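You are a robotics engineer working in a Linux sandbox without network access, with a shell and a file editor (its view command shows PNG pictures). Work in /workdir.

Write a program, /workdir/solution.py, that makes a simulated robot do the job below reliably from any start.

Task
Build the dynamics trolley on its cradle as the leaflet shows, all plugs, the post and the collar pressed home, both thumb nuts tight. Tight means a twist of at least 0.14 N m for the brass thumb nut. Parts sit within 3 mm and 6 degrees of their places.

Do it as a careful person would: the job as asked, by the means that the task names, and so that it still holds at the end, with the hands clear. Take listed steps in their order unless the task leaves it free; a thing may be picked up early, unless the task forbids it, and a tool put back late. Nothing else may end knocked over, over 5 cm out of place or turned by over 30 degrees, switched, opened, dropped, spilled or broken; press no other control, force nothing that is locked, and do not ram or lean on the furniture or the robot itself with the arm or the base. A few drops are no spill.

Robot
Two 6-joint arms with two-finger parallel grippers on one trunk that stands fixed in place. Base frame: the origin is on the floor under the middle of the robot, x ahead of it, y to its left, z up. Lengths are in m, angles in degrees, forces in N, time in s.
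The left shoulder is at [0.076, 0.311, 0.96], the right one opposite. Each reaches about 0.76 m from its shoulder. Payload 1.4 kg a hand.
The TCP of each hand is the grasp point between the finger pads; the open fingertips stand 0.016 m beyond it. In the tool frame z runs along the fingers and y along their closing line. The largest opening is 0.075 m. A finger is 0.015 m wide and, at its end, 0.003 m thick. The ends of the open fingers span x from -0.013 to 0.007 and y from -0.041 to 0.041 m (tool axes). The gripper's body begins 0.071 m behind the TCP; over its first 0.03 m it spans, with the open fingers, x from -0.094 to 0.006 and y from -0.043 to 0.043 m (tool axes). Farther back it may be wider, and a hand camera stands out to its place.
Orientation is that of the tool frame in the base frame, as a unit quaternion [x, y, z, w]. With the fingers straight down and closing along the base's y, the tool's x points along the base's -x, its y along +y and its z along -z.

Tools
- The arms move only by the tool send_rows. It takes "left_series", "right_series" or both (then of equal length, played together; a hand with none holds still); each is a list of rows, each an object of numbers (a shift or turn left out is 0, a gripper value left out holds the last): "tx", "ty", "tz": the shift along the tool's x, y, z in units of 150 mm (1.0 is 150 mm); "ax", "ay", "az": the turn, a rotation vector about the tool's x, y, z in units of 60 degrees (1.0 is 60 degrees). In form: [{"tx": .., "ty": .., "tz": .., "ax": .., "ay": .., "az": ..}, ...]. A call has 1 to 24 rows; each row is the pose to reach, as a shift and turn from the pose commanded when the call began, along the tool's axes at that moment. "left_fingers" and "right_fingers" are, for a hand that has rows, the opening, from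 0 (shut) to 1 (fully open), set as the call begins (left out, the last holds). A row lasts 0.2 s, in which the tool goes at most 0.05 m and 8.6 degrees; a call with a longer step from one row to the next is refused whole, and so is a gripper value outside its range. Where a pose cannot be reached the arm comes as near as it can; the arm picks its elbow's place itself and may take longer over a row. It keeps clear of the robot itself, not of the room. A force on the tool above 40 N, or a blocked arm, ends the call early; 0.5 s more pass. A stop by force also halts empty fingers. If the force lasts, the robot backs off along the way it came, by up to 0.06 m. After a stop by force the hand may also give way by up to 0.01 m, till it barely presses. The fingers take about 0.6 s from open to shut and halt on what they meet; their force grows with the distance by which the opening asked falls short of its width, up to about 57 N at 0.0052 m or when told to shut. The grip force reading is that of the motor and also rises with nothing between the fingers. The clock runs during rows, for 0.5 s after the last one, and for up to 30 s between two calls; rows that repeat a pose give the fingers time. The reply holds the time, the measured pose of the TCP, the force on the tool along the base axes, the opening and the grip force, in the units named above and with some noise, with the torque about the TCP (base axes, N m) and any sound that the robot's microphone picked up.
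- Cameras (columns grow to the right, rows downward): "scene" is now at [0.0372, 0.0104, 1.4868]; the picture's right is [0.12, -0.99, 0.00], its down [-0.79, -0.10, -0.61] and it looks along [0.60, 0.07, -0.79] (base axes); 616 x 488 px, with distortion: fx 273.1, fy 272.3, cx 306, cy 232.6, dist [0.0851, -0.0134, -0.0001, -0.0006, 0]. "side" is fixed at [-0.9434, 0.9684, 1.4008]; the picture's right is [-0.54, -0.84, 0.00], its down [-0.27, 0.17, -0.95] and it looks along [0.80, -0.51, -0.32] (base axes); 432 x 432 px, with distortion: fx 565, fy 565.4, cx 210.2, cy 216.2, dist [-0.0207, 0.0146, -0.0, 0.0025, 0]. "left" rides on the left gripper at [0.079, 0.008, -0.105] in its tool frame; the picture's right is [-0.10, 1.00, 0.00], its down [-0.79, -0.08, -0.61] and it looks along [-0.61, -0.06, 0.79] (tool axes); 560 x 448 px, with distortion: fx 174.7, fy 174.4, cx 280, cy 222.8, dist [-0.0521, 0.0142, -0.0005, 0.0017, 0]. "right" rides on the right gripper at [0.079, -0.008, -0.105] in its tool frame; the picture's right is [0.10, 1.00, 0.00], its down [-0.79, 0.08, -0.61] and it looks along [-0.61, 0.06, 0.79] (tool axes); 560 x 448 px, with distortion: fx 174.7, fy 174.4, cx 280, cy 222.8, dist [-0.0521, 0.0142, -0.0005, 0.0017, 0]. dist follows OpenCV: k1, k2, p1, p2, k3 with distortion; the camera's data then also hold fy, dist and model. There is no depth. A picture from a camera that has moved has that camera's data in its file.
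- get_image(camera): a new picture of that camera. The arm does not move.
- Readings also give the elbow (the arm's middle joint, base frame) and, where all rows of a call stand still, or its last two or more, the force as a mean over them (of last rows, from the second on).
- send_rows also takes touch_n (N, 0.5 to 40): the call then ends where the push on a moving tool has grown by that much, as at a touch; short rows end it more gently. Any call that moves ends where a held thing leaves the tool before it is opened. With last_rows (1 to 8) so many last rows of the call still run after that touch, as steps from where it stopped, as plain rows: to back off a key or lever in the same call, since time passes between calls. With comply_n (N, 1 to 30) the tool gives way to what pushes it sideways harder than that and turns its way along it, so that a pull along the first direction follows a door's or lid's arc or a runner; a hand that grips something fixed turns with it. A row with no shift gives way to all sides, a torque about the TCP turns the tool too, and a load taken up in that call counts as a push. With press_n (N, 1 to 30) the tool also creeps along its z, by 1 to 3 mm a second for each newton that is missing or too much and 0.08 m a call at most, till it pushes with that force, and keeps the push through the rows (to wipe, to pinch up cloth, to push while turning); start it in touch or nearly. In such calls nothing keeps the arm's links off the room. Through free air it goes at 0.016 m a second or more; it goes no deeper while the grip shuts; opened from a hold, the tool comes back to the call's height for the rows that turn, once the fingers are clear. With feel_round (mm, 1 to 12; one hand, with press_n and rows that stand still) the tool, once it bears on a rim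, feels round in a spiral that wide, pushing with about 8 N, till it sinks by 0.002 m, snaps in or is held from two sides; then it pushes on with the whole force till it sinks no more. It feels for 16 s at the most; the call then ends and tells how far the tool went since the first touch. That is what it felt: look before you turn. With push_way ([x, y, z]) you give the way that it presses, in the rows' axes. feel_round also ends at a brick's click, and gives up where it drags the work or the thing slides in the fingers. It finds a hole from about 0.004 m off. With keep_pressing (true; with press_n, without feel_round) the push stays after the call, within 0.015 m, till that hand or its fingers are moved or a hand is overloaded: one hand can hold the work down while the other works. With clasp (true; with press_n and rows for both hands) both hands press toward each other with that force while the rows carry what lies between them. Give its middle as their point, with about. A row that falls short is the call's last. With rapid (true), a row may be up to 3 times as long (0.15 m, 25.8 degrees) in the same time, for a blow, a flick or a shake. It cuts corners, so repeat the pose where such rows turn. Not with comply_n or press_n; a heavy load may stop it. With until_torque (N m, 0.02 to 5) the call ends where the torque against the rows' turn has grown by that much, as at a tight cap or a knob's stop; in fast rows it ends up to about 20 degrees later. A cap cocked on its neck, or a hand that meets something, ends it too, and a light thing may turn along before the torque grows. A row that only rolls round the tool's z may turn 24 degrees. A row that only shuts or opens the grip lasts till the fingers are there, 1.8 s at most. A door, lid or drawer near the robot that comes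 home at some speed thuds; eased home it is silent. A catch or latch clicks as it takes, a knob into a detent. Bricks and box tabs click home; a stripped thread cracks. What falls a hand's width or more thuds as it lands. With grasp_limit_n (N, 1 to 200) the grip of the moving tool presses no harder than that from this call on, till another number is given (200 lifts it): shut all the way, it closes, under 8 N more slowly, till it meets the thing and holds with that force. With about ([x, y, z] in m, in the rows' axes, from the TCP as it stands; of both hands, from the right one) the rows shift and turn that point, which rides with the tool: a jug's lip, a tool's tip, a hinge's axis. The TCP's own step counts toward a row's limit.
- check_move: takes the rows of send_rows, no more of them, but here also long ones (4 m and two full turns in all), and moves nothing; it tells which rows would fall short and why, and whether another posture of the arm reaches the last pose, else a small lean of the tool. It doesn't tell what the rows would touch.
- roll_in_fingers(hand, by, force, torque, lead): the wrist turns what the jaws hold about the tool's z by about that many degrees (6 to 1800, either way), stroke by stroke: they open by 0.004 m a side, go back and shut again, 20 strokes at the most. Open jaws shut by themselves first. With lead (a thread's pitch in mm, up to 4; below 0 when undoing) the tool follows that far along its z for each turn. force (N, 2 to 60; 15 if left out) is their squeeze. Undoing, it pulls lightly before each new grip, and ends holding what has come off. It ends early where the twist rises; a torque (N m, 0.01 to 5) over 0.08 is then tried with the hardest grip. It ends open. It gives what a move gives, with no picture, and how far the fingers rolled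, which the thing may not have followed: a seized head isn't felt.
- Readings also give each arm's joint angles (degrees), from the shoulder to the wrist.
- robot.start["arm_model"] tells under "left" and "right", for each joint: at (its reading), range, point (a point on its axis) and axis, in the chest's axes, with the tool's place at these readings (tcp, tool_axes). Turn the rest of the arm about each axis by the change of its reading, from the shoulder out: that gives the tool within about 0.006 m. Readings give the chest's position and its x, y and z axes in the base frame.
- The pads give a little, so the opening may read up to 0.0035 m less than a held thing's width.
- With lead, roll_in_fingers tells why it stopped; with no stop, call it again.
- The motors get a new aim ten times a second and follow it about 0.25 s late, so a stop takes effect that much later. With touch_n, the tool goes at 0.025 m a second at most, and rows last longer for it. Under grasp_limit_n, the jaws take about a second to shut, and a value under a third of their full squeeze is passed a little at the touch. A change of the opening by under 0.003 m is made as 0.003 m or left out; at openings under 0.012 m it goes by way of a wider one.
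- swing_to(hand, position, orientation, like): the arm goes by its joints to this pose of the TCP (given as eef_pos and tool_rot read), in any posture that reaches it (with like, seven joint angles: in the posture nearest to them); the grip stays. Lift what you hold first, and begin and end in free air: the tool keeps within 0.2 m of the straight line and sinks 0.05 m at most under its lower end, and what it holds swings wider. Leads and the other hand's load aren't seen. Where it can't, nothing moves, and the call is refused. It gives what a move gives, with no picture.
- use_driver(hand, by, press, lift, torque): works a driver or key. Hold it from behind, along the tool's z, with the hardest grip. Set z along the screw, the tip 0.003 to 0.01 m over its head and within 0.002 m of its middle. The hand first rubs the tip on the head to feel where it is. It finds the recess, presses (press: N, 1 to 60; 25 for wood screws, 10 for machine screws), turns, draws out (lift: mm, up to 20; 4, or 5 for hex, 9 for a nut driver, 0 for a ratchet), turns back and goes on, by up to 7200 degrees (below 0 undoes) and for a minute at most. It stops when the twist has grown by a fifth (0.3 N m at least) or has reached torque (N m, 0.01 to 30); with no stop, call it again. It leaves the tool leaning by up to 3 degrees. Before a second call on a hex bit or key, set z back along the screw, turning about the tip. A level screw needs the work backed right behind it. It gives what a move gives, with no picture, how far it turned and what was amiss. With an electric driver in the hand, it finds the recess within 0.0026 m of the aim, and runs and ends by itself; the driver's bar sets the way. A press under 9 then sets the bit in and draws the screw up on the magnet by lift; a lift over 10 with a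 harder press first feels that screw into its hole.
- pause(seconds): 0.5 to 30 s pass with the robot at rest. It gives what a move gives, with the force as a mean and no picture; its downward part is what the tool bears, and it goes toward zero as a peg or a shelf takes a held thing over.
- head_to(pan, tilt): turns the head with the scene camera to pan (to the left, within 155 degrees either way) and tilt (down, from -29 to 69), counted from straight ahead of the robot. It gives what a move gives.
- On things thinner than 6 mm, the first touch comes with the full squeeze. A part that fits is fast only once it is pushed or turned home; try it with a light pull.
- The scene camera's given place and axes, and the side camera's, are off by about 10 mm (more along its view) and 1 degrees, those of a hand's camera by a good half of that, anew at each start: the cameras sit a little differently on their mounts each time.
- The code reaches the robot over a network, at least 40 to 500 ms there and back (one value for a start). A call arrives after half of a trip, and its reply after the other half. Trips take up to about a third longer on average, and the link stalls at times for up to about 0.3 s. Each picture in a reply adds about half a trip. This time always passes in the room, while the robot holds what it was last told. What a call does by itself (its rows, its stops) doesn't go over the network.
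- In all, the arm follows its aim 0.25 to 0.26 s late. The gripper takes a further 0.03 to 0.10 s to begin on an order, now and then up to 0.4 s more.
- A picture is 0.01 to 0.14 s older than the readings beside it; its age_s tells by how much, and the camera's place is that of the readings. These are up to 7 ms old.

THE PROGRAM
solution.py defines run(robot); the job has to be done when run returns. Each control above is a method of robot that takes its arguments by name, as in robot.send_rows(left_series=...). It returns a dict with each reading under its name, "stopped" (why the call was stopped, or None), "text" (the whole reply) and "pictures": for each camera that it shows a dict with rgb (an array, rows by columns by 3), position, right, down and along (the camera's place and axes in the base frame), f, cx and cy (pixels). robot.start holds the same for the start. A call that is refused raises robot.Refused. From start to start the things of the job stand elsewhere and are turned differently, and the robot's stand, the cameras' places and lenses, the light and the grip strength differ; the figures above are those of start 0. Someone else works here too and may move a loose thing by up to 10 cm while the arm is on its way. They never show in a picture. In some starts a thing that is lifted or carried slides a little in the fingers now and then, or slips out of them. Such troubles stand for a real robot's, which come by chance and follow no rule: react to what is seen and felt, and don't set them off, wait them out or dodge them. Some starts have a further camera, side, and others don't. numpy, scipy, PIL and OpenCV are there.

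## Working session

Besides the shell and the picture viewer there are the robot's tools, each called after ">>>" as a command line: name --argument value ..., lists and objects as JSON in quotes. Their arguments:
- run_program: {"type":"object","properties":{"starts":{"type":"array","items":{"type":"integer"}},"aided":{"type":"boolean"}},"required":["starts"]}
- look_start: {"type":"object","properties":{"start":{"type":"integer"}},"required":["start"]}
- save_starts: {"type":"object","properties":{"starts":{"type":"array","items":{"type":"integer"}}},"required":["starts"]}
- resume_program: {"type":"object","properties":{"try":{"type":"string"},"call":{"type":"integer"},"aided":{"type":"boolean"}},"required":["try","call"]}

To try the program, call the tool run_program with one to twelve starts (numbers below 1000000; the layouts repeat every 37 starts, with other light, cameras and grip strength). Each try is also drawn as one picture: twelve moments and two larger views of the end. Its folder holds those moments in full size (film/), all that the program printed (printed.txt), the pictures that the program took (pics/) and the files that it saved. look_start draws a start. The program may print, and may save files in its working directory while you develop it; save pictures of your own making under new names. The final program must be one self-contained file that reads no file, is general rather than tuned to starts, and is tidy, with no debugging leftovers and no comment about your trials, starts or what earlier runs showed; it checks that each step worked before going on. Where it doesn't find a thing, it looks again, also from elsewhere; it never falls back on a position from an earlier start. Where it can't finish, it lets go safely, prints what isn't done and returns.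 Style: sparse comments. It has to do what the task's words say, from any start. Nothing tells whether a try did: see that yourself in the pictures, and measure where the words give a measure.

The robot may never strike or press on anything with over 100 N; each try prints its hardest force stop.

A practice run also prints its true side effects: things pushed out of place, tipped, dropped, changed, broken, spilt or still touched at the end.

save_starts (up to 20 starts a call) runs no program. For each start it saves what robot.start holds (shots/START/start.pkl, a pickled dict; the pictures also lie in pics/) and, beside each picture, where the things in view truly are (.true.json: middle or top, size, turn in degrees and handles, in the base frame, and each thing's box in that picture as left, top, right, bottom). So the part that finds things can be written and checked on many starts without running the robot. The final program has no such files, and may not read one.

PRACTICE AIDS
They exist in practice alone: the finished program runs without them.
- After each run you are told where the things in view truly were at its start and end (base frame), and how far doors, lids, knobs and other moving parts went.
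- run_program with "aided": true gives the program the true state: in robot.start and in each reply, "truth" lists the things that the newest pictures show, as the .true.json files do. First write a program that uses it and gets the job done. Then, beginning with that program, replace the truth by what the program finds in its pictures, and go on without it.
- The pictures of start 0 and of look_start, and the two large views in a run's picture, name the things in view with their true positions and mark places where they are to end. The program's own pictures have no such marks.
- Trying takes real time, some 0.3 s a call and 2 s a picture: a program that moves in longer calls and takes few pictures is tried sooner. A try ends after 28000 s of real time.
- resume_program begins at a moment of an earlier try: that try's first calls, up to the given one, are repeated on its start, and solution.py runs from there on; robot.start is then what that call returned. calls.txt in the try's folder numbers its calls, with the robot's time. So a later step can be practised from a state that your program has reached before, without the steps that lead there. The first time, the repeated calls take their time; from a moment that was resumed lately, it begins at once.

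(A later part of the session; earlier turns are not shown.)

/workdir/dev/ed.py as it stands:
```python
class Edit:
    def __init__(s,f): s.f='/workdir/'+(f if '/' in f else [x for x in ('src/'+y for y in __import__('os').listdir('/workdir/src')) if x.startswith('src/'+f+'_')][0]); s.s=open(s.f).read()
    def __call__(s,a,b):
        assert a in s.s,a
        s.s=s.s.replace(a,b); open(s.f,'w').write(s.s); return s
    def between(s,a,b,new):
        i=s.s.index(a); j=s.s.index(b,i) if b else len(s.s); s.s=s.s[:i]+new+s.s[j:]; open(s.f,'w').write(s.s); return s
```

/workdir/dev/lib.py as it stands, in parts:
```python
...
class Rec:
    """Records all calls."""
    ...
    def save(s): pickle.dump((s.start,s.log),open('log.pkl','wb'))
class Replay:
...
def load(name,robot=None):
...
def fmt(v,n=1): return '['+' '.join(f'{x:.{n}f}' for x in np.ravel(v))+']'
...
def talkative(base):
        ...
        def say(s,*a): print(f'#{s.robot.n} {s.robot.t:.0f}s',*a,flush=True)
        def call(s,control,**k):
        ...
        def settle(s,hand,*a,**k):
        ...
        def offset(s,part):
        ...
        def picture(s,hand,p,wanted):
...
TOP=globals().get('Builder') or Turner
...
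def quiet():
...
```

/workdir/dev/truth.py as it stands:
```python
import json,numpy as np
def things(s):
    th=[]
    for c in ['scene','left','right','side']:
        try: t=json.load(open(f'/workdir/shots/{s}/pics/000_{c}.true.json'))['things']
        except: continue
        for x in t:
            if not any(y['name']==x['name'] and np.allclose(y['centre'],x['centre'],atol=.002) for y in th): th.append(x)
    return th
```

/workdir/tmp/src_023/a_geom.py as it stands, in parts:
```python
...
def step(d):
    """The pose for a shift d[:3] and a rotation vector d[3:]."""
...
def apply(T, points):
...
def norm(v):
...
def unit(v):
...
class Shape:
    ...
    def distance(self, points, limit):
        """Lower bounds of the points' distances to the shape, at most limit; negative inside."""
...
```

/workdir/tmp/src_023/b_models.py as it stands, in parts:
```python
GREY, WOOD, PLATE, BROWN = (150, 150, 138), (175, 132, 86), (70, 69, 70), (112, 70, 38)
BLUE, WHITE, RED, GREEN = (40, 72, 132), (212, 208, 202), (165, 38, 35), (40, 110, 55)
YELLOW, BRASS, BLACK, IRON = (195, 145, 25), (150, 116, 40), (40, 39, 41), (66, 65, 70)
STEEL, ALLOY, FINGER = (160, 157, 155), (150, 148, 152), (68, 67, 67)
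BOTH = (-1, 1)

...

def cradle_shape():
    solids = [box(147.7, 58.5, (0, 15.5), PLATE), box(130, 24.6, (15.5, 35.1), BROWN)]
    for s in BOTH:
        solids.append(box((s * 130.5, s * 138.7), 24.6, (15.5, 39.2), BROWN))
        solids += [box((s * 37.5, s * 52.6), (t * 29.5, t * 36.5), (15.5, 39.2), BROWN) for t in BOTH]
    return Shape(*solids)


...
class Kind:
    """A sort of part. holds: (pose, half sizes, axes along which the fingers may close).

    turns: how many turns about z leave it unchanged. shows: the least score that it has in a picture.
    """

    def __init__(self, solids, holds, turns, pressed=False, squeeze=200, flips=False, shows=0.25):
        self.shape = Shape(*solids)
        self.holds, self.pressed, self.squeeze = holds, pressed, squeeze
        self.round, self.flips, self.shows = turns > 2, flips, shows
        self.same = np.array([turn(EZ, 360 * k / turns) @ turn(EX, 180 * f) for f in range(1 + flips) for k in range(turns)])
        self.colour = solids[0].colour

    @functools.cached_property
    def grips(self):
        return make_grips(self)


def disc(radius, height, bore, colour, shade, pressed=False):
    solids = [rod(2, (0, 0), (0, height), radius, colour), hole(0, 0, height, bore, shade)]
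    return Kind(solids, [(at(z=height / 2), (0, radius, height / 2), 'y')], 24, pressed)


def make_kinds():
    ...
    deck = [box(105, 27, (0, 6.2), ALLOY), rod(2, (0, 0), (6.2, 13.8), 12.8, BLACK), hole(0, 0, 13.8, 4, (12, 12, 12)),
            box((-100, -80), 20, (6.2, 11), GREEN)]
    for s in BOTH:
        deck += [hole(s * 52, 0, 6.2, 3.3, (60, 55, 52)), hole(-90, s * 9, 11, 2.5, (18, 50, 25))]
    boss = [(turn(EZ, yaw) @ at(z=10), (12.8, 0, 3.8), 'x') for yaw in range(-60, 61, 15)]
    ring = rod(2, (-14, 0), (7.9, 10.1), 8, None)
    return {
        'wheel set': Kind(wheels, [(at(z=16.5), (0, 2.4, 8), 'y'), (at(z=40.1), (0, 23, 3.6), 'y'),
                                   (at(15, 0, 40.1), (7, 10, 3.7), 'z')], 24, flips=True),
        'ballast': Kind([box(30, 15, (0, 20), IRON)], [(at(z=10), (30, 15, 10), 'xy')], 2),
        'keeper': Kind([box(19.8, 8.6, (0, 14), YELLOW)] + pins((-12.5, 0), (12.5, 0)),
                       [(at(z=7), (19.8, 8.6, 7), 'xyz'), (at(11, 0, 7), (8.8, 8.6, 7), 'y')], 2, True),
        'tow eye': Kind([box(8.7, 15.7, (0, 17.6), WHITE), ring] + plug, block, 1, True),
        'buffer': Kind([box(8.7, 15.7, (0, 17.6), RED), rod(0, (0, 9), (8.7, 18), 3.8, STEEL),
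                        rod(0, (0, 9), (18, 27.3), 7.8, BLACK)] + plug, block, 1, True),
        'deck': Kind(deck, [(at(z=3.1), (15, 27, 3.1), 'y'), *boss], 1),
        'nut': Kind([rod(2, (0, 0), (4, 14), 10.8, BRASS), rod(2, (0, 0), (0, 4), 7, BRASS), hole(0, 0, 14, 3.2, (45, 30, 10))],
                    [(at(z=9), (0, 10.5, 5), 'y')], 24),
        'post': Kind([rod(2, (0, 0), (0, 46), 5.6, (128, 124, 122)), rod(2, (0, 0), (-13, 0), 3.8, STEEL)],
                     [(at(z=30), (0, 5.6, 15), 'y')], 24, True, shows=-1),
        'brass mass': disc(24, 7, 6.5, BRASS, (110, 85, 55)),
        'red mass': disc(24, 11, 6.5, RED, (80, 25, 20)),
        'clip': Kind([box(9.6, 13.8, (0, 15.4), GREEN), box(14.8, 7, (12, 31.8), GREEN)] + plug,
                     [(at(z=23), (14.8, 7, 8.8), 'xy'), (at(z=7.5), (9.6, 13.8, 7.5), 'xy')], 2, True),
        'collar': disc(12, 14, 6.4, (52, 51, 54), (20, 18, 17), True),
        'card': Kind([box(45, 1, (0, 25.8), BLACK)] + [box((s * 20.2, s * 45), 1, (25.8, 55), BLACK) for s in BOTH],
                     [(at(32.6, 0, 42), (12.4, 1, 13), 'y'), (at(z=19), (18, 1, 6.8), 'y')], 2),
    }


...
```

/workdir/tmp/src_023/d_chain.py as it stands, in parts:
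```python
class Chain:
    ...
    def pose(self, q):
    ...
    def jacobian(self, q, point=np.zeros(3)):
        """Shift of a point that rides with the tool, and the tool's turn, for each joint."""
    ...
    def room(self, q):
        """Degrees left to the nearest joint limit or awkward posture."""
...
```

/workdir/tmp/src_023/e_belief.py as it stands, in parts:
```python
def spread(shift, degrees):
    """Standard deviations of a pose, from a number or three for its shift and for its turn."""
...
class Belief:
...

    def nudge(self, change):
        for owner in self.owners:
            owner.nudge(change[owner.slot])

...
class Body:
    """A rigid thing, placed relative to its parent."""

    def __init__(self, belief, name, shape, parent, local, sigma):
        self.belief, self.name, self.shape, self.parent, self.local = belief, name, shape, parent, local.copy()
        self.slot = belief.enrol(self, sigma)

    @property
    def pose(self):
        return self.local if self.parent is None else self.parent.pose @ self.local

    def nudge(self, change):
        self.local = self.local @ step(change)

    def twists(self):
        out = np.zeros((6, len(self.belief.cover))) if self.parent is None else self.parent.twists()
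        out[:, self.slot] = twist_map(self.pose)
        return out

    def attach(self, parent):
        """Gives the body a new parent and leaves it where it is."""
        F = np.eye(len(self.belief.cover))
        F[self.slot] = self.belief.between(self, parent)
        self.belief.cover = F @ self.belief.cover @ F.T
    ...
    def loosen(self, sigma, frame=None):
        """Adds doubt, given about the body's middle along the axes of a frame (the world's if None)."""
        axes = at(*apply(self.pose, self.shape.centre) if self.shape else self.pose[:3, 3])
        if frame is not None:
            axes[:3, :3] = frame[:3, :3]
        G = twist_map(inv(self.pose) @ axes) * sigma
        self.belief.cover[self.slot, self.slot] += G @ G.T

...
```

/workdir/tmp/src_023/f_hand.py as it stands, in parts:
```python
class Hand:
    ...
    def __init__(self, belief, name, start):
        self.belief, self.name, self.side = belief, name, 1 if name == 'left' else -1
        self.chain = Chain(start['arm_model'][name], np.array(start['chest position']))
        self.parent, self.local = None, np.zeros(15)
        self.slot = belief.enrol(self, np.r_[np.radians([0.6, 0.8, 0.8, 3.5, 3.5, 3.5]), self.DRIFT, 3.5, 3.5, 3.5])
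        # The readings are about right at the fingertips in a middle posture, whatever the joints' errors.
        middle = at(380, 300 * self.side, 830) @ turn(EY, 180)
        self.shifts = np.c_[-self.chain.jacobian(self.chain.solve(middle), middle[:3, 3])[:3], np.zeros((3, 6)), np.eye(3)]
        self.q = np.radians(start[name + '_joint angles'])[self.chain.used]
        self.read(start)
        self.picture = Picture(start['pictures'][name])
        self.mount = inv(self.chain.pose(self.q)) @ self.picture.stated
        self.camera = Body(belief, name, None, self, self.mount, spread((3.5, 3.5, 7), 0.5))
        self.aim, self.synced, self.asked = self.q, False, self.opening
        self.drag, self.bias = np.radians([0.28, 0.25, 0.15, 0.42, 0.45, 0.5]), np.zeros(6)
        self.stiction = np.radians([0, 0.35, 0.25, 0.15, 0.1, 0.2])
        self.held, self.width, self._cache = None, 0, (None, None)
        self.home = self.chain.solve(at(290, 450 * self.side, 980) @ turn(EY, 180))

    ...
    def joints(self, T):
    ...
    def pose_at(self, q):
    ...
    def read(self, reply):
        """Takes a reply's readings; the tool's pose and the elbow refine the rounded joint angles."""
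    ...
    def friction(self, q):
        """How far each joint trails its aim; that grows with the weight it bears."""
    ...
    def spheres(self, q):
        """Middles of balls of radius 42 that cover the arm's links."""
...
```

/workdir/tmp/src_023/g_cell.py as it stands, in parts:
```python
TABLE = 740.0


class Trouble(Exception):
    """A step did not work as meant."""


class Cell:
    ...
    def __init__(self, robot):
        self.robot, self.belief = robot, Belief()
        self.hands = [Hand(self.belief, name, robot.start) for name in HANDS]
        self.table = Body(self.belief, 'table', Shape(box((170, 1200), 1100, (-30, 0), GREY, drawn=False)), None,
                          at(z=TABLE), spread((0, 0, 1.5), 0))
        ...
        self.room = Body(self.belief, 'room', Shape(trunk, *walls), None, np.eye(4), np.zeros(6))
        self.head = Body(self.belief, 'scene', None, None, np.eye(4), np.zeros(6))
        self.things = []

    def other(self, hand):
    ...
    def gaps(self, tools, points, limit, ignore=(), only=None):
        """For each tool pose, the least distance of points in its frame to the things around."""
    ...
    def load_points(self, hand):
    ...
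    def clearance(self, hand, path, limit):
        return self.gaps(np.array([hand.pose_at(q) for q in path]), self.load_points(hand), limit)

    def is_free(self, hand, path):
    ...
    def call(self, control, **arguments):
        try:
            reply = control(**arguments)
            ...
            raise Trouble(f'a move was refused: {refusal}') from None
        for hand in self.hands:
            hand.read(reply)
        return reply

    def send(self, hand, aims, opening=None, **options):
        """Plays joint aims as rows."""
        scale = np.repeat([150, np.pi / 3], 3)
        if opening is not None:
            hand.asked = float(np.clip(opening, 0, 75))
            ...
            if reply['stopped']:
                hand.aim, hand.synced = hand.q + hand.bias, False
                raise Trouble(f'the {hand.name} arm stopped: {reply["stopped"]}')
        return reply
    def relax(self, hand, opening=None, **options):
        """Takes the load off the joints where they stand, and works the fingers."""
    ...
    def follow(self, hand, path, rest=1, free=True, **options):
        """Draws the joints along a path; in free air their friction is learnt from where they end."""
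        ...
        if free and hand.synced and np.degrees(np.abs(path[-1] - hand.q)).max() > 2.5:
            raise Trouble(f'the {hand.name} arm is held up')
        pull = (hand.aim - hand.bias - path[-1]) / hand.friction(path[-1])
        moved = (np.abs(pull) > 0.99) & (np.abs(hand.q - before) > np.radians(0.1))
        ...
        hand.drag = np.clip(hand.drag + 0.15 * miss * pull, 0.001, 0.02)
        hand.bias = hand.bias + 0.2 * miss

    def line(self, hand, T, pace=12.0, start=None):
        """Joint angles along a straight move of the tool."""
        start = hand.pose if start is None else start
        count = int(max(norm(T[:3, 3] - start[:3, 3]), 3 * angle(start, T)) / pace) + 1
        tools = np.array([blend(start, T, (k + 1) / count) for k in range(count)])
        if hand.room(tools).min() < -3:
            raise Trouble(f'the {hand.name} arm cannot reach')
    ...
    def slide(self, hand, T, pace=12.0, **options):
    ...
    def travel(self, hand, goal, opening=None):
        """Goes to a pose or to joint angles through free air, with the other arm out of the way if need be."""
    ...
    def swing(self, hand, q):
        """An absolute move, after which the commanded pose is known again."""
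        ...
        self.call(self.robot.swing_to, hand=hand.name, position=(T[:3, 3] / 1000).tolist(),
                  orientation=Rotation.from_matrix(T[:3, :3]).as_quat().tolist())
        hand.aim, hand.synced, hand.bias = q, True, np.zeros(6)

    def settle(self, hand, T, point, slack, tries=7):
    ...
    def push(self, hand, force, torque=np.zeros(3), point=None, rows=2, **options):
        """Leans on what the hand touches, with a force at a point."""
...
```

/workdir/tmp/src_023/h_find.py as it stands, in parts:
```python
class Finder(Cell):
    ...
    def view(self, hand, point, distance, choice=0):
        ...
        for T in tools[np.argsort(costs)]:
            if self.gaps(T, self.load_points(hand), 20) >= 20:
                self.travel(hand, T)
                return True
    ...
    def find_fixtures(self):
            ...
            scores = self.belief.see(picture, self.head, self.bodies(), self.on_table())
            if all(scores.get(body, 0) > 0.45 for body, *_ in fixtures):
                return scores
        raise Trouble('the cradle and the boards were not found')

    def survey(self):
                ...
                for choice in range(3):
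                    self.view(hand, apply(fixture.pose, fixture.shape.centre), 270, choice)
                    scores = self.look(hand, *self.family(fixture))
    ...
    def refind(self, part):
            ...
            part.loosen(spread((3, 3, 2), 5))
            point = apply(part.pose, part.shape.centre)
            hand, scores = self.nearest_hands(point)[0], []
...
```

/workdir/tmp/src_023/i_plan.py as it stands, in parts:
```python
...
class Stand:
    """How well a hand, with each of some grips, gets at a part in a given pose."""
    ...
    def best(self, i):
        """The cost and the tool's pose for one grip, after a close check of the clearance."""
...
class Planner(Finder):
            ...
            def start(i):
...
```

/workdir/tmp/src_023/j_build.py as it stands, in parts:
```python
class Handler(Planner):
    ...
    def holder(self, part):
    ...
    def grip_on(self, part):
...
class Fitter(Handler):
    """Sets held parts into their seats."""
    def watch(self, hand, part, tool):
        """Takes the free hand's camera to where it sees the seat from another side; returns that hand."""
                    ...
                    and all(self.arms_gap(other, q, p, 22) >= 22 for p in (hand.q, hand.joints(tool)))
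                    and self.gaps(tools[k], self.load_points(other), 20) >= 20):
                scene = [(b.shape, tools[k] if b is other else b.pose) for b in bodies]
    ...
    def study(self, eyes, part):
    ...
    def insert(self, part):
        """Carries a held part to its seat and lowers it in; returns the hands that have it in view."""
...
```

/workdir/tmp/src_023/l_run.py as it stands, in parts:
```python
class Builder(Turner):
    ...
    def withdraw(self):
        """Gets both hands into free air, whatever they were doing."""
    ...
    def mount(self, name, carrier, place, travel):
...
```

```bash
cd /workdir && PYTHONPATH=dev python3 - <<'EOF'
from ed import Edit
b=Edit('b')
b("GREY, WOOD, PLATE, BROWN = (150, 150, 138), (175, 132, 86), (70, 69, 70), (112, 70, 38)","GREY, WOOD, PLATE, BROWN = (150, 150, 138), (175, 132, 86), (70, 69, 70), (112, 70, 38)")
b('''    turns: how many turns about z leave it unchanged. shows: the least score that it has in a picture.
    """

    def __init__(self, solids, holds, turns, pressed=False, squeeze=200, flips=False, shows=0.25):
        self.shape = Shape(*solids)
        self.holds, self.pressed, self.squeeze = holds, pressed, squeeze
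''','''    turns: how many turns about z leave it unchanged. weight is in N. shows: the least score that it has in a picture.
    """

    def __init__(self, solids, holds, turns, pressed=False, weight=0.15, squeeze=200, flips=False, shows=0.25):
        self.shape = Shape(*solids)
        self.holds, self.pressed, self.weight, self.squeeze = holds, pressed, weight, squeeze
''')
b("def disc(radius, height, bore, colour, shade, pressed=False):","def disc(radius, height, bore, colour, shade, **kw):")
b("'y')], 24, pressed)","'y')], 24, **kw)")
b("'z')], 24, flips=True)","'z')], 24, weight=0.4, flips=True)")
b("[(at(z=10), (30, 15, 10), 'xy')], 2),","[(at(z=10), (30, 15, 10), 'xy')], 2, weight=2.6),")
b("*boss], 1),","*boss], 1, weight=1.5),")
b("BRASS, (110, 85, 55)),","BRASS, (110, 85, 55), weight=1),")
b("RED, (80, 25, 20)),","RED, (80, 25, 20), weight=1),")
b("(20, 18, 17), True),","(20, 18, 17), pressed=True),")
b('''def cradle_shape():''','''def room_shapes(x, y):
    """The table top and what stands around it, for a cradle at x, y."""
    top = box((x - 243, x + 555), (y - 733, y + 800), (-30, 0), GREY, drawn=False)
    others = [box((-400, 150), 420, (600, 885), (70, 68, 70), drawn=False),
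              box((-500, 2500), 2500, (-10, 0), (80, 80, 82), drawn=False),
              box((x + 560, x + 570), 2500, (0, 2500), WALL, drawn=False),
              box((-500, 1300), (y - 745, y - 733), (0, 2500), WALL, drawn=False),
              box((-500, 1300), (2000, 2010), (0, 2500), WALL, drawn=False),
              box((x + 165, x + 330), (y - 270, y + 270), (TABLE, TABLE + 260), (215, 208, 195), drawn=False),
              box((x + 25, x + 285), (y + 495, y + 780), (TABLE, TABLE + 50), None)]
    return Shape(top), Shape(*others)


def cradle_shape():''')
b("STEEL, ALLOY, FINGER = (160, 157, 155), (150, 148, 152), (68, 67, 67)\nBOTH = (-1, 1)","STEEL, ALLOY, FINGER, WALL = (160, 157, 155), (150, 148, 152), (68, 67, 67), (220, 215, 210)\nBOTH = (-1, 1)\nTABLE = 740.0")

f=Edit('f')
f("self.drag, self.bias = np.radians([0.28, 0.25, 0.15, 0.42, 0.45, 0.5]), np.zeros(6)","self.drag, self.trim = np.radians([0.22, 0.22, 0.17, 0.4, 0.55, 0.6]), np.radians([-0.08, -0.17, -0.1, 0, 0, 0])")
f('''    @property
    def shape(self):''','''    @property
    def bias(self):
        """How far off the aim has to lie for the joints to bear no load but what the hand carries."""
        if not self.held or self.held.parent is not self:
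            return self.trim
        return self.trim + self.held.kind.weight * self.jacobian(self.held.middle)[2] / self.STIFFNESS

    @property
    def shape(self):''')
e=Edit('e')
e('''    def nudge(self, change):
        self.local = self.local @ step(change)
''','''    @property
    def middle(self):
        return apply(self.pose, self.shape.centre) if self.shape else self.pose[:3, 3]

    def nudge(self, change):
        self.local = self.local @ step(change)
''')
e("axes = at(*apply(self.pose, self.shape.centre) if self.shape else self.pose[:3, 3])","axes = at(*self.middle)")

g=Edit('g')
g('TABLE = 740.0\n\n\nclass Trouble','class Trouble')
g.between("        self.table = Body(","        self.head = Body(",'''        top, others = room_shapes(520, 0)
        self.table = Body(self.belief, 'table', top, None, at(z=TABLE), spread((0, 0, 1.5), 0))
        self.room = Body(self.belief, 'room', others, None, np.eye(4), np.zeros(6))
''')
g("        self.things = []\n","        self.things, self.snaps = [], 0\n")
g('''        return self.gaps(np.array([hand.pose_at(q) for q in path]), self.load_points(hand), limit)
''','''        links = self.room.shape.distance(np.array([hand.spheres(q)[3:] for q in path]), limit + 50).min(1) - 50
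        return np.minimum(links, self.gaps(np.array([hand.pose_at(q) for q in path]), self.load_points(hand), limit))
''')
g('''        for hand in self.hands:
            hand.read(reply)
        return reply
''','''        self.snaps += 'snap' in (reply.get('heard') or '')
        for hand in self.hands:
            hand.read(reply)
        return reply
''')
g('''        scale = np.repeat([150, np.pi / 3], 3)
''','''        if not np.isfinite(aims).all():
            raise Trouble(f'the {hand.name} arm cannot reach')
        scale = np.repeat([150, np.pi / 3], 3)
''')
g('''                hand.aim, hand.synced = hand.q + hand.bias, False
''','''                for each in self.hands:
                    each.aim, each.synced = each.q, False
''')
g('''            raise Trouble(f'the {hand.name} arm is held up')
''','''            hand.synced = False
            raise Trouble(f'the {hand.name} arm is held up')
''')
g("        hand.bias = hand.bias + 0.2 * miss","        hand.trim = hand.trim + 0.12 * miss")
g('''        start = hand.pose if start is None else start
''','''        start = hand.pose if start is None else start
        if hand.room(T) < -3:
            raise Trouble(f'the {hand.name} arm cannot reach')
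''')
g('''                  orientation=Rotation.from_matrix(T[:3, :3]).as_quat().tolist())
        hand.aim, hand.synced, hand.bias = q, True, np.zeros(6)
''','''                  orientation=Rotation.from_matrix(T[:3, :3]).as_quat().tolist(), like=np.insert(np.degrees(q), 2, 0).tolist())
        hand.aim, hand.synced = q, True
''')
h=Edit('h')
h('''            if all(scores.get(body, 0) > 0.45 for body, *_ in fixtures):
                return scores''','''            if all(scores.get(body, 0) > 0.45 for body, *_ in fixtures):
                self.table.shape, self.room.shape = room_shapes(*self.cradle.pose[:2, 3])
                return scores''')
h("apply(fixture.pose, fixture.shape.centre)","fixture.middle")
h("point = apply(part.pose, part.shape.centre)","point = part.middle")
h('''            if self.gaps(T, self.load_points(hand), 20) >= 20:
''','''            if self.clearance(hand, [hand.joints(T)], 20)[0] >= 20:
''')
j=Edit('j')
j("and self.gaps(tools[k], self.load_points(other), 20) >= 20):","and self.clearance(other, [q], 20)[0] >= 20):")
EOF
python3 - <<'EOF'
import pickle,numpy as np
st=pickle.load(open('/workdir/shots/0/start.pkl','rb'))
print(np.array(st['arm_model']['left']['axis']).round(2), st['arm_model']['left']['range'])
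import glob
s,log=pickle.load(open('/workdir/runs/023_start7/log.pkl','rb'))
print([ (n,name,list(r.keys())) for n,name,k,r in log if n in (206,211)])
print([r['text'] for n,name,k,r in log if n in (211,)])
EOF
```

```text
[[ 0.    0.   -1.  ]
 [-0.57  0.82  0.  ]
 [ 0.    0.    0.  ]
 [-0.57  0.82  0.  ]
 [-0.57  0.82  0.  ]
 [ 0.82  0.57 -0.01]
 [ 0.01 -0.    1.  ]] [[-148.0, 173.0], [-88.0, 118.0], [0.0, 0.0], [2.0, 175.0], [-88.0, 88.0], [2.0, 178.0], [-118.0, 118.0]]
[(206, 'send_rows', ['stopped', 'text', 'time_s', 'left_eef_pos', 'left_tool_rot', 'left_ft_force', 'left_ft_torque', 'left_opening', 'left_grasp_force', 'left_joint angles', 'left_elbow', 'right_eef_pos', 'right_tool_rot', 'right_ft_force', 'right_ft_torque', 'right_opening', 'right_grasp_force', 'right_joint angles', 'right_elbow', "right joints allow a turn about the tool's z of", 'chest position', 'chest axes', 'head pan, tilt', 'heard', 'truth', 'pictures']), (211, 'get_image', ['stopped', 'text', 'taken', 'truth', 'pictures'])]
['taken']
```

```bash
cd /workdir && cat > solution.py <<'EOF'
import sys; sys.path.insert(0,'/workdir/dev')
from lib import *
Dev=talkative(TOP)
TN={'wheel set':'wheel set','ballast':'ballast block','keeper':'axle keeper','buffer':'red buffer'}
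class X(Dev):
    def true(s,part):
        r=s.robot.log[-1][3]; seat=apply(part.carrier.pose@part.place,part.shape.centre)
        ts=[t for t in r.get('truth',[]) if t['name']==TN[part.name]]
        if not ts: return 'T?'
        t=min(ts,key=lambda t:norm(np.array(t['centre'])*1000-seat)); return 'T'+fmt(np.array(t['centre'])*1000-seat)+f" tilt{t['tilt']}"
    def off(s,part): return Fitter.offset(s,part)[0]
    def insert(s,part):
        hand,grip=s.holder(part),s.grip_on(part); travel=part.travel
        stand=Stand(s,hand,part,part.carrier.pose@part.place,grip.pose[None],np.array([grip.width]),travel+10,1)
        cost,tool=stand.best(0); part.place=inv(part.carrier.pose)@tool@part.local
        s.travel(hand,at(z=travel+16)@tool); eyes=[hand]+s.watch(hand,part,tool)
        s.say('lean',round(np.degrees(np.arccos(-tool[2,2]))),fmt(np.degrees(hand.q),0))
        rnd=np.random.default_rng(5)
        for trial in range(6):
            a=rnd.uniform(0,2*np.pi); aside=2.0*np.array([np.cos(a),np.sin(a)])*(trial<5); own=trial%2==1
            seat=part.carrier.pose@part.place; J=hand.jacobian(seat[:3,3]); shoulder=np.eye(6)[1]/J[2,1]
            level=[np.eye(6)[j]-shoulder*J[2,j] for j in (2,3)]
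            j=2+int(np.argmax([norm(J[:2]@v)/(abs(v[1])+.1) for v in level])); v=level[j-2]*np.sign(J[2,j]); v/=norm(J[:2]@v); out=J[:2]@v; side=unit(J[:2,0])
            length=5.0
            if own: aside=aside-out*length/2
            def above(h): return at(*aside,h)@part.carrier.pose@part.place@inv(part.local)
            if trial: s.follow(hand,[hand.q+shoulder*(travel+8-s.off(part)[2])*k for k in (.5,1)],free=False)
            s.study(eyes,part)
            s.slide(hand,hand.pose_at(hand.joints(above(travel))+7*shoulder),5,free=False)
            if not trial: s.study(eyes,part)
            ready=hand.pose_at(hand.joints(above(travel))+6*shoulder)
            s.settle(hand,ready,(ready@part.local)[:3,3],spread((.7,.7,2),1.0),5)
            s.say('READY',trial,'own' if own else 'feel',fmt(aside),fmt(s.off(part)),s.true(part))
            s.follow(hand,[hand.q+shoulder*(travel-5-s.off(part)[2])*k for k in (.5,1)],free=False)
            s.say(' dropped',fmt(s.off(part)),fmt(hand.force),s.true(part))
            if own:
                drag=3.; q0=hand.q; v0=s.off(part)[:2]@out; lag=0; n=8
                for k in range(1,n+1):
                    p=s.off(part); way=(-1)**k; fr=hand.friction(hand.q)
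                    if p[2]<travel-4.5: break
                    change=np.eye(6)[0]*(way*(2.8+drag)-(p[:2]-aside)@side)/norm(J[:2,0])+v*max(v0+length*k/n-p[:2]@out+lag,0)-5*shoulder
                    aim=hand.q+hand.bias+change+np.sign(change)*fr
                    s.send(hand,[aim,aim])
                    p=s.off(part); u=(p[:2]-aside)@side
                    drag=np.clip(drag+.6*(2.8-way*u),0,12); lag=np.clip(lag+.6*(v0+length*k/n-p[:2]@out),-2,8)
                    s.say(f'  stroke j{j} u{u:.1f} v{p[:2]@out-v0:.1f} h{p[2]:.1f} drag{drag:.1f} lag{lag:.1f}',fmt(np.degrees(hand.q-q0),2),fmt(hand.force),s.true(part))
                s.push(hand,-3*EZ,point=part.pose[:3,3]); s.say(' pushed',fmt(s.off(part)),s.true(part))
            else:
                Jt=hand.jacobian(hand.pose[:3,3])[:3]; way=unit(Jt@(hand.jacobian(part.pose[:3,3])[:3].T@-EZ/hand.STIFFNESS)) if trial!=2 else -EZ
                t=s.robot.t
                s.call(s.robot.send_rows,**{hand.name+'_series':[{}]*2},press_n=6,feel_round=6,push_way=(hand.pose[:3,:3].T@way).tolist())
                s.say(' felt',f'{s.robot.t-t:.0f}s',fmt(way,2),fmt(s.off(part)),fmt(hand.force),s.true(part))
                q=hand.q; s.swing(hand,hand.q+hand.bias); s.say(' swung',fmt(np.degrees(hand.q-q),2))
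            s.relax(hand); s.say(' relaxed',fmt(s.off(part)),s.true(part))
            part.loosen(spread(.5,1)); s.study(eyes,part); s.say('RESULT',part.name,trial,'own' if own else 'feel',fmt(s.off(part)),s.true(part),s.snaps)
            if s.snaps: break
        return eyes
    def press(s,part):
        hand,point=s.holder(part),part.pose[:3,3]; n=s.snaps
        for f in (6,9,12,15,18,21,24) if part.kind.pressed else (3,):
            if s.snaps: break
            s.push(hand,-f*EZ,point=point); s.say('press',f,fmt(s.off(part)),fmt(hand.force),s.true(part))
        for f in (1,0): s.push(hand,-f*EZ,point=point)
        r=s.snaps>0; s.snaps=0; return r
def run(robot):
    r=Rec(robot); c=X(r); c.ATTEMPTS=1
    with quiet():
        c.survey(); c.say('surveyed')
        for k in (1,2,6,4):
            try: c.mount(*STEPS[k]); c.say('DONE',k,STEPS[k][0])
            except Exception:
                traceback.print_exc(file=sys.stdout)
                try:
                    for h in c.hands: c.swing(h,h.q+h.bias)
                    c.withdraw()
                    if any(h.held for h in c.hands): break
                except Exception: break
    r.save()
EOF
python3 -c "
import sys; sys.path.insert(0,'/workdir'); import solution"; timeout 300 python3 tmp/all.py 0 7 | cut -c1-900
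```

```text
7 [440  50] whee:5L5 146mm102d | whee:0L0 138mm71d | ball:0Lx0 186mm47d | keep:40RxLy10 179mm95d | keep:50RzLy0 179mm95d | tow :40Ry40 127mm139d | buff:0Ry0 139mm98d | deck:0Ly0 261mm74d | nut:0L0 185mm56d l11@0 | nut:0R0 124mm44d l11@10 | post:20R20 151mm104d | bras:20R20 113mm114d | bras:20R20 114mm112d | red :20R20 141mm119d | clip:40Rx40 127mm67d | coll:20R20 119mm103d | card:30Ry30 129mm96d 51
```

>>> run_program --starts '[7,2,0,33,19,23]' --aided true

```text
start 7: the program ran to its end; ended at 317 s after 178 calls; force stops 0; side effects: tr ballast is still touched; picture: runs/024_start7/film.png
truly, at the start (base frame, m): wheel set middle [0.323, 0.441, 0.785], turned -90.0 degrees; wheel set middle [0.323, 0.363, 0.785], turned -90.0 degrees; ballast block middle [0.433, 0.425, 0.772], turned -90.0 degrees; trolley deck middle [0.498, 0.365, 0.779], turned -90.0 degrees; brass mass middle [0.359, -0.187, 0.776], turned 177.0 degrees; brass mass middle [0.355, -0.267, 0.776], turned 177.0 degrees; red mass middle [0.351, -0.347, 0.777], turned 177.0 degrees; timing card middle [0.49, -0.274, 0.789], turned -93.0 degrees; axle keeper middle [0.249, 0.23, 0.749], turned 123.0 degrees; brass thumb nut middle [0.284, -0.179, 0.769], turned 177.0 degrees; axle keeper middle [0.345, 0.223, 0.749], turned -169.0 degrees; brass thumb nut middle [0.281, -0.244, 0.769], turned 177.0 degrees; mass post middle [0.276, -0.348, 0.778], turned 177.0 degrees; grip collar middle [0.278, -0.298, 0.769], turned 177.0 degrees; card clip middle [0.429, -0.186, 0.773], turned -93.0 degrees; red buffer middle [0.421, -0.345, 0.766], turned -93.0 degrees
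truly, at the end (base frame, m): wheel set middle [0.438, 0.138, 0.786], turned 90.0 degrees; wheel set middle [0.323, 0.363, 0.785], turned -90.0 degrees; ballast block middle [0.439, 0.05, 0.808], turned -90.0 degrees; trolley deck middle [0.498, 0.365, 0.779], turned -90.0 degrees; brass mass middle [0.359, -0.187, 0.776], turned 177.0 degrees; brass mass middle [0.355, -0.267, 0.776], turned 177.0 degrees; red mass middle [0.351, -0.347, 0.777], turned 177.0 degrees; timing card middle [0.49, -0.274, 0.789], turned -93.0 degrees; axle keeper middle [0.249, 0.23, 0.749], turned 123.0 degrees; brass thumb nut middle [0.284, -0.179, 0.769], turned 177.0 degrees; axle keeper middle [0.345, 0.223, 0.749], turned -169.0 degrees; brass thumb nut middle [0.281, -0.244, 0.769], turned 177.0 degrees; mass post middle [0.276, -0.348, 0.778], turned 177.0 degrees; grip collar middle [0.278, -0.298, 0.769], turned 177.0 degrees; card clip middle [0.429, -0.186, 0.773], turned -93.0 degrees; red buffer middle [0.421, -0.345, 0.766], turned -93.0 degrees
lib.Trouble: the ballast could not be fitted

start 2: the program ran to its end; ended at 250 s after 146 calls; force stops 0; side effects: tr ballast is still touched; picture: runs/024_start2/film.png
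truly, at the start (base frame, m): wheel set middle [0.524, 0.461, 0.785], turned -93.0 degrees; wheel set middle [0.519, 0.384, 0.785], turned -93.0 degrees; ballast block middle [0.632, 0.439, 0.772], turned -93.0 degrees; trolley deck middle [0.694, 0.375, 0.779], turned -93.0 degrees; brass mass middle [0.499, -0.173, 0.776], turned 176.0 degrees; brass mass middle [0.493, -0.253, 0.776], turned 176.0 degrees; red mass middle [0.488, -0.333, 0.777], turned 176.0 degrees; timing card middle [0.628, -0.262, 0.789], turned -94.0 degrees; axle keeper middle [0.484, 0.305, 0.764], turned -93.0 degrees; brass thumb nut middle [0.424, -0.163, 0.769], turned 176.0 degrees; axle keeper middle [0.544, 0.301, 0.764], turned -93.0 degrees; brass thumb nut middle [0.42, -0.228, 0.769], turned 176.0 degrees; mass post middle [0.413, -0.333, 0.778], turned 176.0 degrees; grip collar middle [0.416, -0.283, 0.769], turned 176.0 degrees; card clip middle [0.569, -0.173, 0.773], turned -94.0 degrees; red buffer middle [0.559, -0.332, 0.766], turned -94.0 degrees
truly, at the end (base frame, m): wheel set middle [0.588, 0.139, 0.786], turned -90.0 degrees; wheel set middle [0.519, 0.384, 0.785], turned -93.0 degrees; ballast block middle [0.583, 0.045, 0.833], turned -92.0 degrees; trolley deck middle [0.694, 0.375, 0.779], turned -93.0 degrees; brass mass middle [0.499, -0.173, 0.776], turned 176.0 degrees; brass mass middle [0.493, -0.253, 0.776], turned 176.0 degrees; red mass middle [0.488, -0.333, 0.777], turned 176.0 degrees; timing card middle [0.628, -0.262, 0.789], turned -94.0 degrees; axle keeper middle [0.484, 0.305, 0.764], turned -93.0 degrees; brass thumb nut middle [0.424, -0.163, 0.769], turned 176.0 degrees; axle keeper middle [0.544, 0.301, 0.764], turned -93.0 degrees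; brass thumb nut middle [0.42, -0.228, 0.769], turned 176.0 degrees; mass post middle [0.413, -0.333, 0.778], turned 176.0 degrees; grip collar middle [0.416, -0.283, 0.769], turned 176.0 degrees; card clip middle [0.569, -0.173, 0.773], turned -94.0 degrees; red buffer middle [0.559, -0.332, 0.766], turned -94.0 degrees
lib.Trouble: the ballast could not be fitted

start 0: the program crashed; ended at 28 s after 14 calls; force stops 0; side effects: none; picture: runs/024_start0/film.png
truly, at the start (base frame, m): wheel set middle [0.4, 0.535, 0.785], turned -93.0 degrees; wheel set middle [0.396, 0.457, 0.785], turned -93.0 degrees; ballast block middle [0.509, 0.514, 0.772], turned -93.0 degrees; trolley deck middle [0.571, 0.451, 0.779], turned -93.0 degrees; brass mass middle [0.447, -0.135, 0.776], turned 177.0 degrees; brass mass middle [0.444, -0.215, 0.776], turned 177.0 degrees; red mass middle [0.44, -0.295, 0.777], turned 177.0 degrees; timing card middle [0.578, -0.221, 0.789], turned -93.0 degrees; axle keeper middle [0.313, 0.451, 0.749], turned 100.0 degrees; brass thumb nut middle [0.372, -0.127, 0.769], turned 177.0 degrees; axle keeper middle [0.379, 0.3, 0.749], turned 6.0 degrees; brass thumb nut middle [0.369, -0.192, 0.769], turned 177.0 degrees; mass post middle [0.365, -0.297, 0.778], turned 177.0 degrees; grip collar middle [0.367, -0.247, 0.769], turned 177.0 degrees; card clip middle [0.517, -0.133, 0.773], turned -93.0 degrees; red buffer middle [0.51, -0.293, 0.766], turned -93.0 degrees
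truly, at the end (base frame, m): wheel set middle [0.4, 0.535, 0.785], turned -93.0 degrees; wheel set middle [0.396, 0.457, 0.785], turned -93.0 degrees; ballast block middle [0.509, 0.514, 0.772], turned -93.0 degrees; trolley deck middle [0.571, 0.451, 0.779], turned -93.0 degrees; brass mass middle [0.447, -0.135, 0.776], turned 177.0 degrees; brass mass middle [0.444, -0.215, 0.776], turned 177.0 degrees; red mass middle [0.44, -0.295, 0.777], turned 177.0 degrees; timing card middle [0.578, -0.221, 0.789], turned -93.0 degrees; axle keeper middle [0.313, 0.451, 0.749], turned 100.0 degrees; brass thumb nut middle [0.372, -0.127, 0.769], turned 177.0 degrees; axle keeper middle [0.379, 0.3, 0.749], turned 6.0 degrees; brass thumb nut middle [0.369, -0.192, 0.769], turned 177.0 degrees; mass post middle [0.365, -0.297, 0.778], turned 177.0 degrees; grip collar middle [0.367, -0.247, 0.769], turned 177.0 degrees; card clip middle [0.517, -0.133, 0.773], turned -93.0 degrees; red buffer middle [0.51, -0.293, 0.766], turned -93.0 degrees
Traceback (most recent call last):
  File "solution.py", line 68, in run
    c.survey(); c.say('surveyed')
    ~~~~~~~~^^
  File "/workdir/src/h_find.py", line 147, in survey
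    self.view(hand, fixture.middle, 270, choice)
    ~~~~~~~~~^^^^^^^^^^^^^^^^^^^^^^^^^^^^^^^^^^^
  File "/workdir/src/h_find.py", line 102, in view
    self.travel(hand, T)
    ~~~~~~~~~~~^^^^^^^^^
  File "/workdir/src/g_cell.py", line 198, in travel
    self.follow(hand, path, opening=opening)
    ~~~~~~~~~~~^^^^^^^^^^^^^^^^^^^^^^^^^^^^^
  File "/workdir/src/g_cell.py", line 137, in follow
    raise Trouble(f'the {hand.name} arm is held up')
lib.Trouble: the right arm is held up

start 33: the program ran to its end; ended at 745 s after 381 calls; force stops 0; side effects: none; picture: runs/024_start33/film.png
truly, at the start (base frame, m): wheel set middle [0.473, 0.341, 0.785], turned -90.0 degrees; wheel set middle [0.473, 0.263, 0.785], turned -90.0 degrees; ballast block middle [0.583, 0.325, 0.772], turned -90.0 degrees; trolley deck middle [0.648, 0.265, 0.779], turned -90.0 degrees; brass mass middle [0.507, -0.286, 0.776], turned -179.0 degrees; brass mass middle [0.508, -0.366, 0.776], turned -179.0 degrees; red mass middle [0.508, -0.446, 0.777], turned -179.0 degrees; timing card middle [0.643, -0.365, 0.789], turned -89.0 degrees; axle keeper middle [0.443, 0.182, 0.764], turned -90.0 degrees; brass thumb nut middle [0.432, -0.282, 0.769], turned -179.0 degrees; axle keeper middle [0.58, 0.121, 0.749], turned 31.0 degrees; brass thumb nut middle [0.432, -0.347, 0.769], turned -179.0 degrees; mass post middle [0.433, -0.452, 0.778], turned -179.0 degrees; grip collar middle [0.433, -0.402, 0.769], turned -179.0 degrees; card clip middle [0.577, -0.28, 0.773], turned -89.0 degrees; red buffer middle [0.578, -0.44, 0.766], turned -89.0 degrees
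truly, at the end (base frame, m): wheel set middle [0.589, 0.038, 0.786], turned 89.0 degrees; wheel set middle [0.473, 0.263, 0.785], turned -90.0 degrees; ballast block middle [0.588, -0.05, 0.792], turned -91.0 degrees; trolley deck middle [0.648, 0.265, 0.779], turned -90.0 degrees; brass mass middle [0.507, -0.286, 0.776], turned -179.0 degrees; brass mass middle [0.508, -0.366, 0.776], turned -179.0 degrees; red mass middle [0.508, -0.446, 0.777], turned -179.0 degrees; timing card middle [0.643, -0.365, 0.789], turned -89.0 degrees; axle keeper middle [0.589, 0.038, 0.792], turned -90.0 degrees; brass thumb nut middle [0.432, -0.282, 0.769], turned -179.0 degrees; axle keeper middle [0.58, 0.121, 0.749], turned 31.0 degrees; brass thumb nut middle [0.432, -0.347, 0.769], turned -179.0 degrees; mass post middle [0.433, -0.452, 0.778], turned -179.0 degrees; grip collar middle [0.433, -0.402, 0.769], turned -179.0 degrees; card clip middle [0.577, -0.28, 0.773], turned -89.0 degrees; red buffer middle [0.58, -0.44, 0.766], turned -84.0 degrees
#381 745s DONE 4 keeper

start 19: the program ran to its end; ended at 243 s after 139 calls; force stops 0; side effects: tr ballast is still touched; picture: runs/024_start19/film.png
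truly, at the start (base frame, m): wheel set middle [0.358, 0.384, 0.785], turned -91.0 degrees; wheel set middle [0.356, 0.306, 0.785], turned -91.0 degrees; ballast block middle [0.468, 0.365, 0.772], turned -91.0 degrees; trolley deck middle [0.531, 0.304, 0.779], turned -91.0 degrees; brass mass middle [0.407, -0.236, 0.776], turned 179.0 degrees; brass mass middle [0.406, -0.316, 0.776], turned 179.0 degrees; red mass middle [0.405, -0.396, 0.777], turned 179.0 degrees; timing card middle [0.541, -0.318, 0.789], turned -91.0 degrees; axle keeper middle [0.324, 0.226, 0.764], turned -91.0 degrees; brass thumb nut middle [0.332, -0.23, 0.769], turned 179.0 degrees; axle keeper middle [0.27, 0.255, 0.749], turned 105.0 degrees; brass thumb nut middle [0.331, -0.295, 0.769], turned 179.0 degrees; mass post middle [0.329, -0.4, 0.778], turned 179.0 degrees; grip collar middle [0.33, -0.35, 0.769], turned 179.0 degrees; card clip middle [0.477, -0.232, 0.773], turned -91.0 degrees; red buffer middle [0.475, -0.392, 0.766], turned -91.0 degrees
truly, at the end (base frame, m): wheel set middle [0.487, 0.088, 0.786], turned 90.0 degrees; wheel set middle [0.356, 0.306, 0.785], turned -91.0 degrees; ballast block middle [0.48, -0.006, 0.823], turned -90.0 degrees; trolley deck middle [0.531, 0.304, 0.779], turned -91.0 degrees; brass mass middle [0.407, -0.236, 0.776], turned 179.0 degrees; brass mass middle [0.406, -0.316, 0.776], turned 179.0 degrees; red mass middle [0.405, -0.396, 0.777], turned 179.0 degrees; timing card middle [0.541, -0.318, 0.789], turned -91.0 degrees; axle keeper middle [0.324, 0.226, 0.764], turned -91.0 degrees; brass thumb nut middle [0.332, -0.23, 0.769], turned 179.0 degrees; axle keeper middle [0.27, 0.255, 0.749], turned 105.0 degrees; brass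 thumb nut middle [0.331, -0.295, 0.769], turned 179.0 degrees; mass post middle [0.329, -0.4, 0.778], turned 179.0 degrees; grip collar middle [0.33, -0.35, 0.769], turned 179.0 degrees; card clip middle [0.477, -0.232, 0.773], turned -91.0 degrees; red buffer middle [0.475, -0.392, 0.766], turned -91.0 degrees
lib.Trouble: the ballast could not be fitted

start 23: the program ran to its end; ended at 753 s after 494 calls; force stops 0; side effects: none; picture: runs/024_start23/film.png
truly, at the start (base frame, m): wheel set middle [0.286, 0.467, 0.785], turned -89.0 degrees; wheel set middle [0.288, 0.389, 0.785], turned -89.0 degrees; ballast block middle [0.396, 0.454, 0.772], turned -89.0 degrees; trolley deck middle [0.463, 0.395, 0.779], turned -89.0 degrees; brass mass middle [0.391, -0.131, 0.776], turned 179.0 degrees; brass mass middle [0.39, -0.211, 0.776], turned 179.0 degrees; red mass middle [0.39, -0.291, 0.777], turned 179.0 degrees; timing card middle [0.525, -0.213, 0.789], turned -91.0 degrees; axle keeper middle [0.26, 0.307, 0.764], turned -89.0 degrees; brass thumb nut middle [0.316, -0.126, 0.769], turned 179.0 degrees; axle keeper middle [0.344, 0.25, 0.749], turned -165.0 degrees; brass thumb nut middle [0.316, -0.191, 0.769], turned 179.0 degrees; mass post middle [0.315, -0.296, 0.778], turned 179.0 degrees; grip collar middle [0.315, -0.246, 0.769], turned 179.0 degrees; card clip middle [0.461, -0.127, 0.773], turned -91.0 degrees; red buffer middle [0.46, -0.287, 0.766], turned -91.0 degrees
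truly, at the end (base frame, m): wheel set middle [0.436, 0.188, 0.788], turned 92.0 degrees; wheel set middle [0.288, 0.389, 0.785], turned -89.0 degrees; ballast block middle [0.437, 0.099, 0.791], turned -89.0 degrees; trolley deck middle [0.463, 0.395, 0.779], turned -89.0 degrees; brass mass middle [0.391, -0.131, 0.776], turned 179.0 degrees; brass mass middle [0.39, -0.211, 0.776], turned 179.0 degrees; red mass middle [0.39, -0.291, 0.777], turned 179.0 degrees; timing card middle [0.525, -0.213, 0.789], turned -91.0 degrees; axle keeper middle [0.436, 0.188, 0.795], turned -89.0 degrees; brass thumb nut middle [0.316, -0.126, 0.769], turned 179.0 degrees; axle keeper middle [0.344, 0.25, 0.749], turned -165.0 degrees; brass thumb nut middle [0.316, -0.191, 0.769], turned 179.0 degrees; mass post middle [0.315, -0.296, 0.778], turned 179.0 degrees; grip collar middle [0.315, -0.246, 0.769], turned 179.0 degrees; card clip middle [0.461, -0.127, 0.773], turned -91.0 degrees; red buffer middle [0.438, -0.03, 0.802], turned -89.0 degrees
#494 753s DONE 4 keeper
```

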